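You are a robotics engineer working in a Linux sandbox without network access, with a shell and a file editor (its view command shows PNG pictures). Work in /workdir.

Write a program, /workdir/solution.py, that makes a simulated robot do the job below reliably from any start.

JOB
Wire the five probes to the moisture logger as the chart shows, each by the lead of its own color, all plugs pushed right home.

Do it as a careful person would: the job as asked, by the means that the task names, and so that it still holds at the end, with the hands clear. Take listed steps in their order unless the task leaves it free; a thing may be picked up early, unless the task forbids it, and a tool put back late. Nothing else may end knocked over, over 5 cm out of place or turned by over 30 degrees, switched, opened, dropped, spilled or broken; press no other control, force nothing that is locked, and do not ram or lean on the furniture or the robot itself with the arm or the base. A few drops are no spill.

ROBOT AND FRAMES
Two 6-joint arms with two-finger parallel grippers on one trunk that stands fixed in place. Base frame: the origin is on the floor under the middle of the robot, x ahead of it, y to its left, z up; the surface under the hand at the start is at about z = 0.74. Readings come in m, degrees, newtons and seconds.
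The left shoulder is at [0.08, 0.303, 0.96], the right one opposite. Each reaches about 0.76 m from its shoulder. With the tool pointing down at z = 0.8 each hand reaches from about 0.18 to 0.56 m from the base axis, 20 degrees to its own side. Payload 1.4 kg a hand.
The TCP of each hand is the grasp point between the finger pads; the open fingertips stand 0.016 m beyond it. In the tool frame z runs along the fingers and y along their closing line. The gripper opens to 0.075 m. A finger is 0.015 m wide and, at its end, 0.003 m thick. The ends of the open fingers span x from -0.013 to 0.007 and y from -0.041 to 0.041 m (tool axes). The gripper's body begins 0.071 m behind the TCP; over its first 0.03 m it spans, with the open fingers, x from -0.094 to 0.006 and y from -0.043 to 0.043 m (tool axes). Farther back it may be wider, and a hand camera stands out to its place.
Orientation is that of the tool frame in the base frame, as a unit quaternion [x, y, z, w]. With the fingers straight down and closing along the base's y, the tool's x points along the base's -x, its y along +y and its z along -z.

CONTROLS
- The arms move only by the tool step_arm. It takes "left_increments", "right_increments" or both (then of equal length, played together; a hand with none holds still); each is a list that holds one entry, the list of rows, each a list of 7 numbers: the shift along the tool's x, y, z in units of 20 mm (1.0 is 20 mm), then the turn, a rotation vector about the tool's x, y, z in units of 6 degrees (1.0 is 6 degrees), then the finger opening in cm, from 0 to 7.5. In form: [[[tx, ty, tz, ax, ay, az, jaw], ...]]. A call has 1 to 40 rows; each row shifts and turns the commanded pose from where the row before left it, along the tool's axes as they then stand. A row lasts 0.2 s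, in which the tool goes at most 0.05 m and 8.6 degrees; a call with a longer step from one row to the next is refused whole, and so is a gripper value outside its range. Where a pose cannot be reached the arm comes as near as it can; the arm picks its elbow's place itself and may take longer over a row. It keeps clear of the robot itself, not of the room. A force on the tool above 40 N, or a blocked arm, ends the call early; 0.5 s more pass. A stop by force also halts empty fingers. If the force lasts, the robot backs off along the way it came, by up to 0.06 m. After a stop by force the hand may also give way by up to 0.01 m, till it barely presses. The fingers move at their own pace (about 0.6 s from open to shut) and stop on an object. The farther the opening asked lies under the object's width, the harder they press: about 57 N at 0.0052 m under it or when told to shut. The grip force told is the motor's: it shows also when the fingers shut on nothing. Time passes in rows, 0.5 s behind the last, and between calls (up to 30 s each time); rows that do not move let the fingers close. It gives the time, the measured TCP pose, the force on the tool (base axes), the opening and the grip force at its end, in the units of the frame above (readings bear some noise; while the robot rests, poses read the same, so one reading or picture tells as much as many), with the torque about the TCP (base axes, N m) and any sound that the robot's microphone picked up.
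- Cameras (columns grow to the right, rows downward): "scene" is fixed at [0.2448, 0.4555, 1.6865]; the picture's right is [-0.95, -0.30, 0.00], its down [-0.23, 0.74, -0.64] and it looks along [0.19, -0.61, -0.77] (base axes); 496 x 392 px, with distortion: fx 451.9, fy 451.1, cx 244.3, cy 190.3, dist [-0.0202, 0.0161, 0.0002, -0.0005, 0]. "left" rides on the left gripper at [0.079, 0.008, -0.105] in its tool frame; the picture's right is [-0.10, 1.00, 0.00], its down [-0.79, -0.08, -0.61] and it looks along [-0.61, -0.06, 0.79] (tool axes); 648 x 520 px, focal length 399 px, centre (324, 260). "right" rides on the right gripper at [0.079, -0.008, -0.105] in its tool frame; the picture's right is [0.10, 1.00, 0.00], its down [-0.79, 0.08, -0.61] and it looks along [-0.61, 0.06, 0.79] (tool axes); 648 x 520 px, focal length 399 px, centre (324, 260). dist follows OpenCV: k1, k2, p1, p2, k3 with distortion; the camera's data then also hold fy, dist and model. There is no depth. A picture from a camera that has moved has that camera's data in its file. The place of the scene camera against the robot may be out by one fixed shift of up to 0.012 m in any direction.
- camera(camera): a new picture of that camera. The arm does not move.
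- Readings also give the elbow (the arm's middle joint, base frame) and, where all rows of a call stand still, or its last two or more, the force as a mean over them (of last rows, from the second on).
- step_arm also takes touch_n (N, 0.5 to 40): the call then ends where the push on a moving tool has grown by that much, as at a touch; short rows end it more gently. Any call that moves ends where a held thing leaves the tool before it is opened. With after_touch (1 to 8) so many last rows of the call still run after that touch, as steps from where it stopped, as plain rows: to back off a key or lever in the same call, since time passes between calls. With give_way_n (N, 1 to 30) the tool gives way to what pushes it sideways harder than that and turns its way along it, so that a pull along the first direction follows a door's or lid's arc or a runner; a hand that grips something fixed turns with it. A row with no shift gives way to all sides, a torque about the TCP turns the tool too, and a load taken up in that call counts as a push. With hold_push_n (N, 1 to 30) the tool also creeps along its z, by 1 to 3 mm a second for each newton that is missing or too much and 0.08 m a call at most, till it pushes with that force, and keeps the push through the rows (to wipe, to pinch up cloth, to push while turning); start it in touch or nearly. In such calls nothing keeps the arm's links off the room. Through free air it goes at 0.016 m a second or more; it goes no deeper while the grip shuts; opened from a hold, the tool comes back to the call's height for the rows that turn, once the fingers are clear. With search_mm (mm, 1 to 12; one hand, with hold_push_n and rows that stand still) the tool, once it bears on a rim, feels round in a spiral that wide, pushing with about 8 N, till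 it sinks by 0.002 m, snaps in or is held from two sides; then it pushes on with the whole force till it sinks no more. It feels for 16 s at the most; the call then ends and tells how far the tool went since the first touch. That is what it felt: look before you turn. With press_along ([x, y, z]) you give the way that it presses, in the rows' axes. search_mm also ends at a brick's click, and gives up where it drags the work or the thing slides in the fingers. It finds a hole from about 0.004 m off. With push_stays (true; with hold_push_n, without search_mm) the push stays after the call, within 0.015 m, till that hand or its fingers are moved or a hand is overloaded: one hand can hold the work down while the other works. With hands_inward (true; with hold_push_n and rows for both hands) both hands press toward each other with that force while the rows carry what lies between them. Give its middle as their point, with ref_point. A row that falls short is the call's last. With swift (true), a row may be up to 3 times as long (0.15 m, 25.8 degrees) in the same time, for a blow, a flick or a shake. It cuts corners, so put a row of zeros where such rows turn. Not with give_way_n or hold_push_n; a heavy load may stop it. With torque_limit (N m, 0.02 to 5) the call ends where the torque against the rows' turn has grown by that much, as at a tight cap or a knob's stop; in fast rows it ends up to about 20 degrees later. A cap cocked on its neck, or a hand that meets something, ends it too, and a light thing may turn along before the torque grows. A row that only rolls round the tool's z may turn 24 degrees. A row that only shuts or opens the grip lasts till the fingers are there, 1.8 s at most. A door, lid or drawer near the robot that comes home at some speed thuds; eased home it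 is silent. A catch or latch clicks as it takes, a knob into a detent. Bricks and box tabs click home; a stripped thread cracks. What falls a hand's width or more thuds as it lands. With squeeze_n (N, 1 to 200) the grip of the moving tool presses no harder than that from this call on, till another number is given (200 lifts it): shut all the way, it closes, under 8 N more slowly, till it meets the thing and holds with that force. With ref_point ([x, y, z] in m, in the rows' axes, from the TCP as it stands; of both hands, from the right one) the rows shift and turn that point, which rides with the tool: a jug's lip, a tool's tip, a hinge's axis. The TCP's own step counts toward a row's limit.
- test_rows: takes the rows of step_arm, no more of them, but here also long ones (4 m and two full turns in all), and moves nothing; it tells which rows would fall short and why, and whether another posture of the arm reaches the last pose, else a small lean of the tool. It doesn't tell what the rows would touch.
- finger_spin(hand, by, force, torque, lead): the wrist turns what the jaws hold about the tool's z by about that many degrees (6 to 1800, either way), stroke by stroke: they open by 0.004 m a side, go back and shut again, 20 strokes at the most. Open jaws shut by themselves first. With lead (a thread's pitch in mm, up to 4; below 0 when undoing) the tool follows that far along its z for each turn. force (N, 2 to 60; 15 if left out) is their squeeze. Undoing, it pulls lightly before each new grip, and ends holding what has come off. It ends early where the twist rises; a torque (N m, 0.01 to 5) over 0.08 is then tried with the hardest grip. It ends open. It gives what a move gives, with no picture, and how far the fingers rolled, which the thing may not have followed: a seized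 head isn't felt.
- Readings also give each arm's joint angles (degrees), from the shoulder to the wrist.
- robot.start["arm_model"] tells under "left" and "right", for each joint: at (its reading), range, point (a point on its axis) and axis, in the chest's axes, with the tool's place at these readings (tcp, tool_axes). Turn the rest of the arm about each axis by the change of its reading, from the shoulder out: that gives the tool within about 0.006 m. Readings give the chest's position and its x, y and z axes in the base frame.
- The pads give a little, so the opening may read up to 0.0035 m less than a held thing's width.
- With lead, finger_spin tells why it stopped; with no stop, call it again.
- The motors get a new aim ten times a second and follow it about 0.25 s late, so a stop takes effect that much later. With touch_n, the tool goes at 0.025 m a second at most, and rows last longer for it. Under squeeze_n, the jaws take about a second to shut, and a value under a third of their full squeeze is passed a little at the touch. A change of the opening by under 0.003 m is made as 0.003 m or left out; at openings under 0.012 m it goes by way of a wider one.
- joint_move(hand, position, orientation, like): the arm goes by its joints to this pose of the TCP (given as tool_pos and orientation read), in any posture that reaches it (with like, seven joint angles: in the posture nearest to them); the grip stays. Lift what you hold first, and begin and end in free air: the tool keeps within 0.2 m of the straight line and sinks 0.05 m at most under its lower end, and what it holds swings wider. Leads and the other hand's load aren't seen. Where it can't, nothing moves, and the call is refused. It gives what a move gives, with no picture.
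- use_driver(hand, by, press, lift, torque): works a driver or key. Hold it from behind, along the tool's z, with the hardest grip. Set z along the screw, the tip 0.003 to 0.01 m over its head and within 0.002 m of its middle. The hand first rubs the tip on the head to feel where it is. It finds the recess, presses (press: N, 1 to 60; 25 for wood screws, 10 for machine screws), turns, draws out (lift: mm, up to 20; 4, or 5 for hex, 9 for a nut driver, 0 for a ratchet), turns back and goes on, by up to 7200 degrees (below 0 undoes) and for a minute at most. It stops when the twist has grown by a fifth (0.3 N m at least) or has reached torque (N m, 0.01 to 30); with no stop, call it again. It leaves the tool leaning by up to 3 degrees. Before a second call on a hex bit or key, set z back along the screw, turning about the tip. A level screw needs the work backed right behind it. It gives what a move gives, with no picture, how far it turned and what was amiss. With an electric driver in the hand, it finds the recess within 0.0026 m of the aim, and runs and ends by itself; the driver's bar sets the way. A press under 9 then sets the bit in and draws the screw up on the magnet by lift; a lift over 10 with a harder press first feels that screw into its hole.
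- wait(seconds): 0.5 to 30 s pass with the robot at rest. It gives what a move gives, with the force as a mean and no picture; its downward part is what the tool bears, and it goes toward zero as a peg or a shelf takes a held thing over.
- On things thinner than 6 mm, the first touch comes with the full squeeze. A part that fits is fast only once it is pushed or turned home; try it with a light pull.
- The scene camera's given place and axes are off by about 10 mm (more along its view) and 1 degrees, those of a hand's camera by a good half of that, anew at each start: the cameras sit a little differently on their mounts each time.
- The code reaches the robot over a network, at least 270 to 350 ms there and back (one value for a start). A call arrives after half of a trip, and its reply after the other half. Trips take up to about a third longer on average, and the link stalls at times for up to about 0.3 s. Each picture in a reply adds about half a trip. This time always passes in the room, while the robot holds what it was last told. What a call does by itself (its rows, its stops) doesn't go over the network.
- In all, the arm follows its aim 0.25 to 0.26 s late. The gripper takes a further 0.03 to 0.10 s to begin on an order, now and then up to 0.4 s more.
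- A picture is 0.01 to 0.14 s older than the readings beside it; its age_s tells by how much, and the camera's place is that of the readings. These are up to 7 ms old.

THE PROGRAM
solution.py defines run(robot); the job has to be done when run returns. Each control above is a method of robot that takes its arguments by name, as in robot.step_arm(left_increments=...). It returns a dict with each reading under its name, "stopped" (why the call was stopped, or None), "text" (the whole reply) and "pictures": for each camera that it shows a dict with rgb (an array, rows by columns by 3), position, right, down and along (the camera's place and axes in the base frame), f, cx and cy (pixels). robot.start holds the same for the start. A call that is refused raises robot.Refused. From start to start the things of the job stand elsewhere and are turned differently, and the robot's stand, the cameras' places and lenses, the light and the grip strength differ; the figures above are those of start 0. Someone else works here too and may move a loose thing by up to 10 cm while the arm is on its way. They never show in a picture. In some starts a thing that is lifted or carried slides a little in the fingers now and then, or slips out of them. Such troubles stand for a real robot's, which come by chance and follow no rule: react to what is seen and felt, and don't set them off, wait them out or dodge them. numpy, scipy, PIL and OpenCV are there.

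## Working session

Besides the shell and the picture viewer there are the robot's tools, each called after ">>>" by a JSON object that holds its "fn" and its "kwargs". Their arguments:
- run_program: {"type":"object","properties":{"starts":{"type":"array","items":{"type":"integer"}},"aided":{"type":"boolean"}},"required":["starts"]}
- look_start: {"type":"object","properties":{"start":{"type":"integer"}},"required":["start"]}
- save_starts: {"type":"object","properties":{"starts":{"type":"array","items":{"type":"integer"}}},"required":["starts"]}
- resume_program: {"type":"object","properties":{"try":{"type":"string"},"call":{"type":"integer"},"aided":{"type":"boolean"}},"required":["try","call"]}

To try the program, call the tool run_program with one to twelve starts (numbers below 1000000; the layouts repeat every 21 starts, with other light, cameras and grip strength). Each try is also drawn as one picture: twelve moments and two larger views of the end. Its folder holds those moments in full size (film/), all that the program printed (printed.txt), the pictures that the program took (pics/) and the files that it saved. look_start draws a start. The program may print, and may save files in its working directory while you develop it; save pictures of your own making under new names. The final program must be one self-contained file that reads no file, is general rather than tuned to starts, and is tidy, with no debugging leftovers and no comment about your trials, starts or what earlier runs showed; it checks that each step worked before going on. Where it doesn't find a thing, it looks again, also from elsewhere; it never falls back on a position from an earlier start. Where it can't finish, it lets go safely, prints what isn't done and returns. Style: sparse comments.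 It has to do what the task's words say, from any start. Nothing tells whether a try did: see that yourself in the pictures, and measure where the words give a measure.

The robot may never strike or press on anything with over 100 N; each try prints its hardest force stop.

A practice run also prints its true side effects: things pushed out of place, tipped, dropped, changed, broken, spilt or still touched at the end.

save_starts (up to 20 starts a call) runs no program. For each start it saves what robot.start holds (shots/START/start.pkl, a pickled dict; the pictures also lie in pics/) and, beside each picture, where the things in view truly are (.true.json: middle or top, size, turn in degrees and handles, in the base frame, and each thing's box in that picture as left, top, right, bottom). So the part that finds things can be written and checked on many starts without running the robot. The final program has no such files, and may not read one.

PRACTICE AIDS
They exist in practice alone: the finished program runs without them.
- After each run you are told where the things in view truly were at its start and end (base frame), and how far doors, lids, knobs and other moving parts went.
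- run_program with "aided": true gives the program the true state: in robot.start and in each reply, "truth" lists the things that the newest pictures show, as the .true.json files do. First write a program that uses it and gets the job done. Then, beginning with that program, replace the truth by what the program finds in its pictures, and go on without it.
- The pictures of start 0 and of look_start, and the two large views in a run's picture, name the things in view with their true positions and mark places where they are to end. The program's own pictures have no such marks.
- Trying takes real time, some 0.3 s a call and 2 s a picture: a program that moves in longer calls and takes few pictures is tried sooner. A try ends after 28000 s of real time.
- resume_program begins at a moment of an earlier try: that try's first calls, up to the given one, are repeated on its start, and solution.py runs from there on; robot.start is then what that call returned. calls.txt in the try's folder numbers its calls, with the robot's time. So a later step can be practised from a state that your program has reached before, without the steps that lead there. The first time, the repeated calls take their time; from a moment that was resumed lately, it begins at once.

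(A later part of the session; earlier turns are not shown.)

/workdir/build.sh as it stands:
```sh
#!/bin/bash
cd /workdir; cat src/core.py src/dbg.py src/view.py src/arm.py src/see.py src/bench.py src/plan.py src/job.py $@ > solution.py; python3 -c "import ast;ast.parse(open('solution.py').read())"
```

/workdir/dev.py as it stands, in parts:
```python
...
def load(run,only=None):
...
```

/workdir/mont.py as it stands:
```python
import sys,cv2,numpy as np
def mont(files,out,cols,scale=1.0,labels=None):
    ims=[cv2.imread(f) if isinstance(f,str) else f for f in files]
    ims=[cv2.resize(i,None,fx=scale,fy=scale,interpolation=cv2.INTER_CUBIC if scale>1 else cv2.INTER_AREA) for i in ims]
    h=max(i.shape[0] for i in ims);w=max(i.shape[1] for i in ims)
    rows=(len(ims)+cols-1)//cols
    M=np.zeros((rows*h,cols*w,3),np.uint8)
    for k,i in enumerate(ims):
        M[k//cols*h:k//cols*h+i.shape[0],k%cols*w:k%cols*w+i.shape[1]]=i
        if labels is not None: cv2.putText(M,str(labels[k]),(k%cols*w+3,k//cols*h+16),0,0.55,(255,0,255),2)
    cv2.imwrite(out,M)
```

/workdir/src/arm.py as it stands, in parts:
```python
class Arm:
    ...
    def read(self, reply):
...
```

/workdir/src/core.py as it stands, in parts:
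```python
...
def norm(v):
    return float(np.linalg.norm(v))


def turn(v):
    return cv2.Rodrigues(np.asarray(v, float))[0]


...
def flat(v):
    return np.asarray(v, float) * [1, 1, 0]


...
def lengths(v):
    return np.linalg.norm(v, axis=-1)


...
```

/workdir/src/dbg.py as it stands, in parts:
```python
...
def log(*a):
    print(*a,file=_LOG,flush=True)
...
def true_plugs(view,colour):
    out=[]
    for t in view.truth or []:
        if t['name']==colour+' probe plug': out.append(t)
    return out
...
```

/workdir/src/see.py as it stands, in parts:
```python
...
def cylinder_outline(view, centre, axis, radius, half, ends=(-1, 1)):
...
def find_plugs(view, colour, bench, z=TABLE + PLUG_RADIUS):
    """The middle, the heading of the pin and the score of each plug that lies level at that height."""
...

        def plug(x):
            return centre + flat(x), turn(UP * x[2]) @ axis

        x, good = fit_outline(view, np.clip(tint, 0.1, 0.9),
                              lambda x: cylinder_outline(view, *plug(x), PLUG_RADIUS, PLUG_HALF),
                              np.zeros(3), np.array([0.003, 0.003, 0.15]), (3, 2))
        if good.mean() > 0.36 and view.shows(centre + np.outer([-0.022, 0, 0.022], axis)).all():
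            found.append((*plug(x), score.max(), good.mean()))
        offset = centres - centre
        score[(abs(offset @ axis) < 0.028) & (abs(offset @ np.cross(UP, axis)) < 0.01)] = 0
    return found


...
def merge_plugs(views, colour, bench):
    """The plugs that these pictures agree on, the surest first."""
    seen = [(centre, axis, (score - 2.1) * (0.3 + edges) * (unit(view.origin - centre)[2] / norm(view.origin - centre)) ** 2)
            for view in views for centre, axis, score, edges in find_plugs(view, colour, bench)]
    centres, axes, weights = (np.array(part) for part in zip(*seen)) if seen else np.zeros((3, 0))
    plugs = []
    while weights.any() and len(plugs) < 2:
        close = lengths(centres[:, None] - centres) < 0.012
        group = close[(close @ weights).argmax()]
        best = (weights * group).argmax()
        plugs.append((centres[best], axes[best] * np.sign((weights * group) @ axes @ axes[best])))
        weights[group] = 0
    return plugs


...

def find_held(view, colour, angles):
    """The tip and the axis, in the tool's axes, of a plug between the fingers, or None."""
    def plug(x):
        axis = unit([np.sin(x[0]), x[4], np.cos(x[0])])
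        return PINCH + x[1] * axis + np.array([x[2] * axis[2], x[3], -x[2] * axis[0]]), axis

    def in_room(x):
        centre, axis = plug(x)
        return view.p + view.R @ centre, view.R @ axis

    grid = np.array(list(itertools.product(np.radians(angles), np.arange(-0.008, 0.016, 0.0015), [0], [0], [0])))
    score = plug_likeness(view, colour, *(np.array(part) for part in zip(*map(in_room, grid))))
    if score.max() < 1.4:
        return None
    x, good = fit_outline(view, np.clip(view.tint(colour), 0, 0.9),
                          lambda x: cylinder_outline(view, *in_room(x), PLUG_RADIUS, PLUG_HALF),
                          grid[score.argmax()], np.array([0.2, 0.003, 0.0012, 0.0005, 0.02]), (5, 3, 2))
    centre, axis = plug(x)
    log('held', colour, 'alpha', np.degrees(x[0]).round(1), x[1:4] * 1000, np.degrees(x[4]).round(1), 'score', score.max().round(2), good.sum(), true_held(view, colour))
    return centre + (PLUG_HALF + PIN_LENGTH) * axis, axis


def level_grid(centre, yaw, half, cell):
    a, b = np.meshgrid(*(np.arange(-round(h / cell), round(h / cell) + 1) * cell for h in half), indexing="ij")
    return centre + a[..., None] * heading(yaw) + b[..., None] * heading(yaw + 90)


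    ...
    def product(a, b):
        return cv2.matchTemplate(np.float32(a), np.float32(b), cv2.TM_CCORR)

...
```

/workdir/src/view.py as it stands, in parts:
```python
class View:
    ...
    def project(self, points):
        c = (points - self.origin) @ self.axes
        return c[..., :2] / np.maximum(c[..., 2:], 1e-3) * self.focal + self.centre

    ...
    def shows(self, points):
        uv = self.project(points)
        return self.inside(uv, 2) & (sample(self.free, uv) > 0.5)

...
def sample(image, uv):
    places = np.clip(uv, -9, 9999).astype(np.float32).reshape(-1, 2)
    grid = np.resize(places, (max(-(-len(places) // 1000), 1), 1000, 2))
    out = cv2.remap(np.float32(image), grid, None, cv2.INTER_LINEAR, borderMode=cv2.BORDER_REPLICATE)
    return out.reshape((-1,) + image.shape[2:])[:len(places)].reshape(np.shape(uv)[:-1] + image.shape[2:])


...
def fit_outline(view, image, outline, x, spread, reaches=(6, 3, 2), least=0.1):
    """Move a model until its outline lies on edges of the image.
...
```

View /workdir/v/a.png

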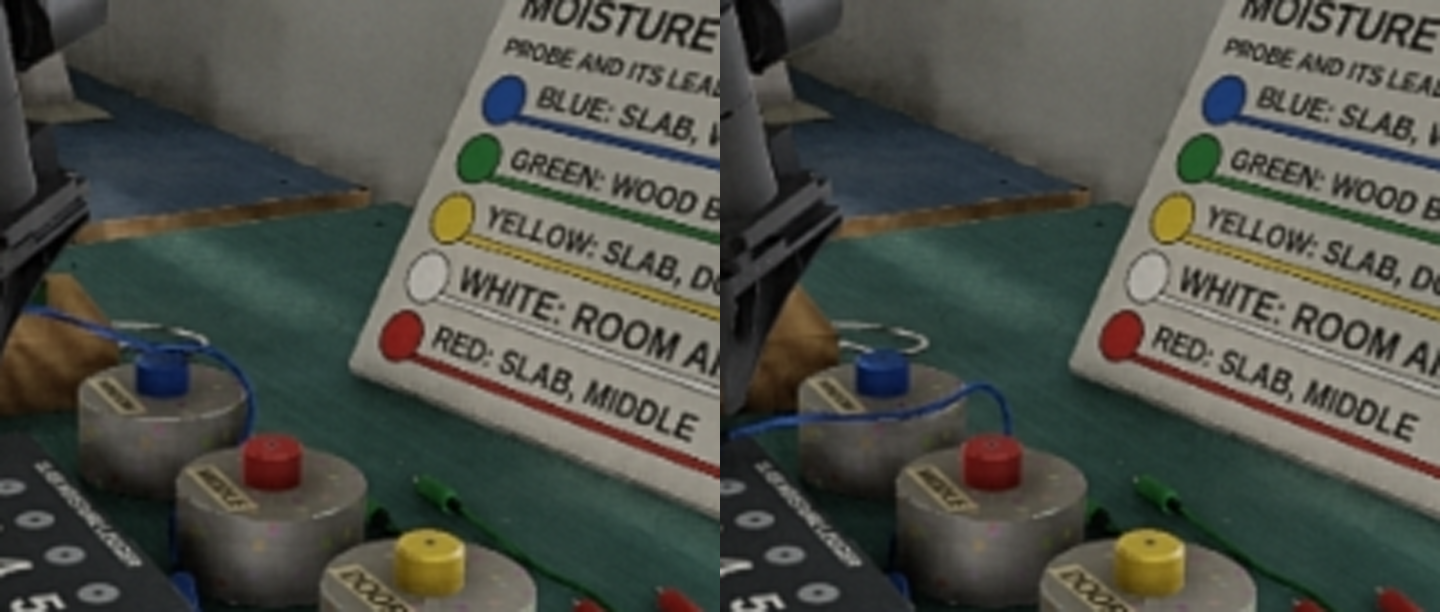

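```bash
cd /workdir; grep -E '^#[0-9]+ right t' runs/015_start16/log.txt | awk -F'[#]' '{n=$2+0} n>=57 && (n<=77 || n%7==0)' | cut -c1-112 | head -34
```

```text
#57 right t 150.8 p [ 383.9 -442.1  753.9] lag [-6.   0.2 -7.8] F [-0.3  0.3  3.3] open 12.2 7.1 
#58 right t 152.0 p [ 383.9 -442.1  753.9] lag [-6.   0.2 -7.8] F [-0.9  0.4  4.1] open 12.2 7.4 
#59 right t 154.3 p [ 384.1 -436.1  816.3] lag [ 3.1 -1.  10.4] F [-1.  -1.  -3.6] open 12.2 7.6 
#61 right t 159.5 p [ 353.1 -380.1  839.7] lag [-2.2 -1.9 -5. ] F [ 0.  -1.4  2.3] open 12.2 7.6 
#63 right t 162.1 p [ 348.9 -376.6  789.9] lag [ 1.  -0.3 -4.7] F [ 0.7 -1.3  2.2] open 12.2 7.1 
#64 right t 166.3 p [ 361.1 -329.3  811.5] lag [-1.7 10.   2.8] F [ 2.8 -0.9 -1. ] open 12.8 5.0 
#65 right t 167.6 p [ 360.  -344.3  811.6] lag [-1.  -4.6  1.1] F [3.4 0.9 0.7] open 12.5 4.6 
#66 right t 169.4 p [ 358.1 -376.9  872.1] lag [ 2.7 -7.   9.6] F [ 0.4  0.8 -3.5] open 12.5 4.8 
#67 right t 170.7 p [ 358.1 -376.9  872.3] lag [ 2.7 -7.   9.4] F [ 0.6  1.  -3.6] open 11.8 59.1 
#69 right t 178.8 p [ 380.5 -130.3  920.8] lag [-2.4  3.6 -3.3] F [-8.8 -5.4 -2.9] open 11.8 59.2 
#71 right t 182.8 p [ 378.  -128.8  918.8] lag [-1.7  2.4  4.6] F [6.5 3.  1.1] open 11.8 59.2 
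#73 right t 185.9 p [ 379.3 -129.   920.9] lag [ 0.6  0.2 -2.4] F [-6.1 -5.5 -2.6] open 11.8 59.0 
#75 right t 189.0 p [ 379.  -129.2  917.5] lag [-1.6 -1.5 -5.9] F [-3.5 -0.7  0.4] open 11.8 59.4 
#77 right t 192.6 p [ 370.7 -132.   849.5] lag [-0.6 -2.6 -8.9] F [-0.5 -0.1  2.8] open 11.8 58.6 
#84 right t 200.4 p [ 372.9 -129.9  829.7] lag [  9.1 -21.1  -8.9] F [-1.8  3.6  3. ] open 11.8 58.8 
#98 right t 213.8 p [ 371.3 -128.7  825. ] lag [-15.5 -24.6 -17.7] F [-2.   2.9  6.7] open 11.8 59.1 
#112 right t 226.8 p [ 370.9 -128.4  825.1] lag [-17.3 -22.4 -18.1] F [-0.6  1.4  6.5] open 11.8 59.0 
#126 right t 240.1 p [ 371.1 -128.4  825.2] lag [-13.3 -18.7 -17.2] F [-0.8  1.7  5.8] open 11.8 58.6 
#140 right t 253.2 p [ 371.1 -128.2  825.1] lag [-17.7 -16.3 -17.4] F [-1.1 -0.2  5.8] open 11.8 59.0 
#154 right t 266.1 p [ 370.3 -126.   825.4] lag [-15.8  -9.  -16.6] F [0.4 0.2 6. ] open 11.8 58.8 
```

```bash
cd /workdir; python - <<'E'
from mont import mont
import cv2,glob
f=sorted(glob.glob('runs/014_start0/film/*.png')); print(f[4:])
mont([cv2.imread(x)[80:350,130:350] for x in f[6:12]]+[cv2.imread('runs/014_start0/film.png')[690:960,200:420]],'v/a.png',4,1.7)
E
```

```text
['runs/014_start0/film/04_113s.png', 'runs/014_start0/film/05_158s.png', 'runs/014_start0/film/06_202s.png', 'runs/014_start0/film/07_250s.png', 'runs/014_start0/film/08_320s.png', 'runs/014_start0/film/09_378s.png', 'runs/014_start0/film/10_468s.png', 'runs/014_start0/film/11_554s.png']
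```

View /workdir/v/a.png

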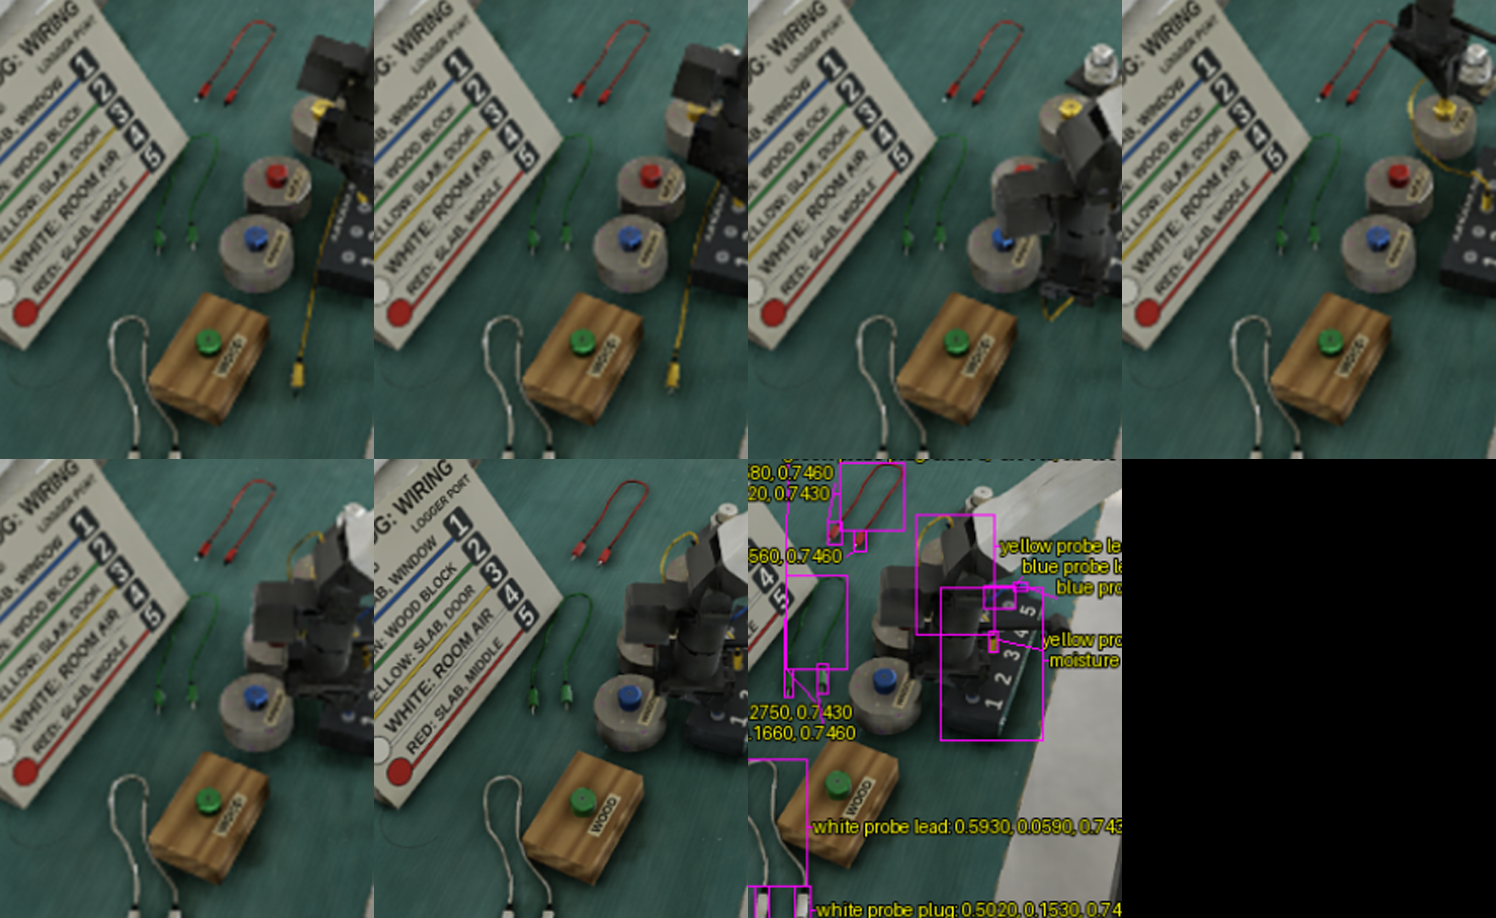

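```bash
cd /workdir; python - <<'E'
s=open('src/see.py').read()
old=s[s.index("        def plug(x):\n            return centre + flat(x), turn"):s.index("        offset = centres - centre")]
new='''        def plug(x):
            return centre + flat(x[:3]) + x[3] * (view.origin - centre) / (view.origin - centre)[2], turn(UP * x[2]) @ axis

        x, good = fit_outline(view, np.clip(tint, 0.1, 0.9),
                              lambda x: cylinder_outline(view, *plug(x), PLUG_RADIUS, PLUG_HALF),
                              np.zeros(4), np.array([0.003, 0.003, 0.15, 0.006]), (5, 3, 2))
        if good.mean() > 0.36 and view.shows(centre + np.outer([-0.022, 0, 0.022], axis)).all():
            found.append((centre + flat(x[:3]), plug(x)[1], score.max(), good.mean(), x[3]))
'''
s=s.replace(old,new).replace("for centre, axis, score, edges in find_plugs","for centre, axis, score, edges, _ in find_plugs")
open('src/see.py','w').write(s)
E
cat > t13.py <<'E'
from dev import *
for r in ['015_start0','015_start2','015_start3','015_start15','015_start16','015_start20','014_start0','014_start2']:
    job,V=load(r); out=[]
    for v in V[-22:]:
        for c in ('blue','yellow'):
            for p,a,sc,e,dz in find_plugs(v,c,job.bench):
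                d=norm(p-v.origin)
                if d<0.33: out.append((d,dz,e))
    out=np.array(sorted(out))
    print(r,' '.join('%d:%d(%d)'%(d*100,dz*1000,e*10) for d,dz,e in out[:16]))
E
python t13.py
```

```text
015_start0 30:19(3) 31:14(4)
015_start2 19:10(7) 20:11(7) 28:12(5) 29:13(5) 29:6(7) 29:6(5)
015_start3 
015_start15 16:5(7) 16:5(7) 19:7(7) 19:8(6) 19:8(6) 23:-6(5) 28:13(8) 29:19(7)
015_start16 30:8(5) 30:8(6) 30:8(6) 30:0(6) 30:1(6) 30:4(6) 30:4(5) 30:7(5) 30:2(6) 30:0(6) 30:6(5) 30:4(5) 30:5(6) 30:3(6) 30:3(6) 30:2(6)
015_start20 32:6(6) 32:0(8) 32:1(4) 32:1(7) 32:1(7) 32:2(7) 32:0(6)
014_start0 16:4(8) 17:-2(5) 20:7(8) 21:3(7)
014_start2 28:10(6) 29:12(5) 30:0(4) 30:6(5)
```

```bash
cd /workdir; python - <<'E'
s=open('src/see.py').read()
s=s.replace("good.mean(), x[3]))","good.mean()))").replace("for centre, axis, score, edges, _ in find_plugs","for centre, axis, score, edges in find_plugs")
old=s[s.index("def find_held("):s.index("def level_grid(")]
new='''def held_likeness(view, colour, centre, axis):
    """How well the edges of the body, the strain relief and the pin lie on edges of the picture."""
    across = np.cross(axis, centre - view.origin)
    across /= lengths(across)[:, None]
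    near = np.cross(axis, across)

    def drop(image, inner, outer, angles):
        marks = [(a, r * np.cos(t), r * np.sin(t)) for a, r in (inner, outer) for t in np.radians(angles)]
        values = sample(image, view.project(centre[:, None] + np.array(marks) / 1000 @ np.stack([axis, near, across], axis=1)))
        return values[:, :len(angles)] - values[:, len(angles):]

    tint, light = np.clip(view.tint(colour), 0, 1), np.log(np.exp(view.bright) - 5)
    edges = [(tint, (13.5, 6.5), (14.9, 6.5), (-50, -30, -10, 10, 30, 50), 0.4, 3),
             (light, (-14.2, 4.6), (-14.8, 3.8), (-50, -25, 0, 25, 50), 0.7, 2),
             (light, (-24.2, 2.3), (-22.8, 2.6), (-90, -60, -30, 0, 30, 60, 90), 0.7, 1.5)]
    edges += [(tint, (a, 6), (a, 7), (-90, 90), 0.4, 0.7) for a in (-8, 0, 6, 12)]
    edges += [(light, (a, r + 0.5), (a, r - 0.5), (-90, 90), 0.7, 0.5) for a, r in ((-19, 3.3), (-22.5, 2.8))]
    score = sum(weight * np.tanh(drop(*edge) / scale).mean(axis=1) for *edge, scale, weight in edges)
    pin = np.hstack([drop(view.tone, *edge) for edge in (((28, 0), (29.4, 0), (0,)), ((27.2, 1), (28.3, 1.8), (-90, 90)),
                                                         ((25, 1.5), (25, 2.5), (-90, 90)))])
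    return score + 1.5 * np.tanh(lengths(pin) / 0.4).mean(axis=1)


def find_held(view, colour, least, most):
    """The tip and the axis, in the tool's axes, of a plug held between these angles to the fingers, or None."""
    def plugs(x):
        axis = np.column_stack([np.sin(x[:, 0]), x[:, 3], np.cos(x[:, 0])])
        return PINCH + x[:, 1:2] * axis + x[:, 2:3] * [0, 1, 0], axis

    def best(likeness, *ranges):
        x = np.array(list(itertools.product(*ranges)))
        centre, axis = plugs(x)
        score = likeness(view, colour, view.p + centre @ view.R.T, axis @ view.R.T)
        return x[score.argmax()], score.max()

    angles, shifts = np.radians(np.arange(least, most, 1.5)), np.arange(-0.008, 0.012, 0.0004)
    x, filled = best(plug_likeness, angles[::3], shifts[::3], [0], [0])
    if filled < 1.4:
        return None
    for _ in range(2):
        x, _ = best(held_likeness, x[:1], x[1:2], np.linspace(-0.0015, 0.0015, 21), np.linspace(-0.04, 0.04, 9))
        x, score = best(held_likeness, angles, shifts, x[2:3], x[3:])
    (centre,), (axis,) = plugs(x[None])
    log('  held', colour, 'alpha', np.degrees(x[0]).round(1), x[1:3] * 1000, np.degrees(x[3]).round(1), 'filled', filled.round(2), 'score', score.round(1), true_alpha(view, colour))
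    return centre + (PLUG_HALF + PIN_LENGTH) * axis, axis


'''
open('src/see.py','w').write(s.replace(old,new))
s=open('src/dbg.py').read()
s+='''def true_alpha(view,colour):
    T=true_plugs(view,colour)
    if not T: return ''
    t=min(T,key=lambda t:norm(np.array(t['centre'])-view.p))
    A=np.arange(-30,130,0.5); ax=np.column_stack([np.sin(np.radians(A)),0*A,np.cos(np.radians(A))])
    tilt=np.degrees(np.arccos(-(ax@view.R.T)[:,2])); tilt=np.minimum(tilt,180-tilt); e=abs(tilt-t['tilt'])
    k=[i for i in range(1,len(A)-1) if e[i]<=e[i-1] and e[i]<e[i+1] and e[i]<3]
    return 'TRUE '+'/'.join('%.0f'%A[i] for i in k)
'''
open('src/dbg.py','w').write(s)
E
cat > t13.py <<'E'
from dev import *
import dev
out=[]
dev.log=lambda *a: out.append(a)
for s in (0,3,15,16,20):
    job,V=load(f'015_start{s}'); A=json.load(open(glob.glob(f'runs/015_start{s}/axis*.json')[0]))
    k=[v.n for v in V].index(A['n']); out.clear()
    for v in V[k-4:k+4]: find_held(v,'blue',-25,60)
    print(s,np.degrees(A['x']),' '.join('%.0f(%.1f,%.1f)'%(a[3],a[4][0],a[9]) for a in out),out[0][4][1],out[0][5])
    out.clear()
    for v in V[k-7:k-4]: find_held(v,'blue',60,110)
    print('    flat',[(float(a[3]),round(float(a[4][0]),1),a[-1]) for a in out])
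E
python t13.py
```

```text
0 [7.9 0.1] 10(-2.0,9.8) 10(-1.2,9.6) 11(-1.2,8.5) 10(-1.6,9.2) 10(-1.6,9.3) 11(-1.6,9.4) 10(-1.2,8.3) 10(-1.2,8.4) 0.30000000000000016 0.0
    flat [(79.5, 10.8, 'TRUE 82'), (60.0, 0.4, 'TRUE 82'), (60.0, 0.4, 'TRUE 82')]
3 [10.4 -0.2] 11(1.2,8.4) 11(1.6,8.7) 11(1.6,9.0) 6(2.8,7.4) 11(1.2,8.3) 12(1.6,8.9) 11(1.6,8.6) 11(1.6,8.9) 0.0 0.0
    flat [(60.0, 11.6, 'TRUE 75'), (60.0, 4.8, 'TRUE 75'), (67.5, 4.0, 'TRUE 75')]
15 [-17.5  -0.6] 59(6.4,6.6) -12(8.4,3.6) -13(10.0,5.7) -14(9.6,5.6) -6(3.6,4.9) -13(10.0,5.4) 0.0 -0.6
    flat [(60.0, 11.6, 'TRUE 75'), (66.0, 5.6, 'TRUE 75')]
16 [13.2 -0.3] 12(0.4,9.4) 14(0.8,9.4) 14(0.4,9.9) 12(0.4,8.5) 14(0.8,8.8) 14(0.8,8.9) 16(0.8,9.7) 14(0.8,9.4) -0.29999999999999993 0.0
    flat [(60.0, 10.0, 'TRUE 98'), (69.0, 3.2, 'TRUE 98'), (69.0, 3.2, 'TRUE -24/100')]
20 [ 7.4 -0.3] 34(5.2,6.6) 10(1.6,10.1) 10(1.6,10.5) 11(2.4,9.2) 10(2.0,10.0) 12(2.4,9.0) 11(2.0,8.9) 11(2.0,8.9) 0.1500000000000002 2.3
    flat [(60.0, 11.6, 'TRUE 75'), (64.5, 4.0, 'TRUE 75')]
```

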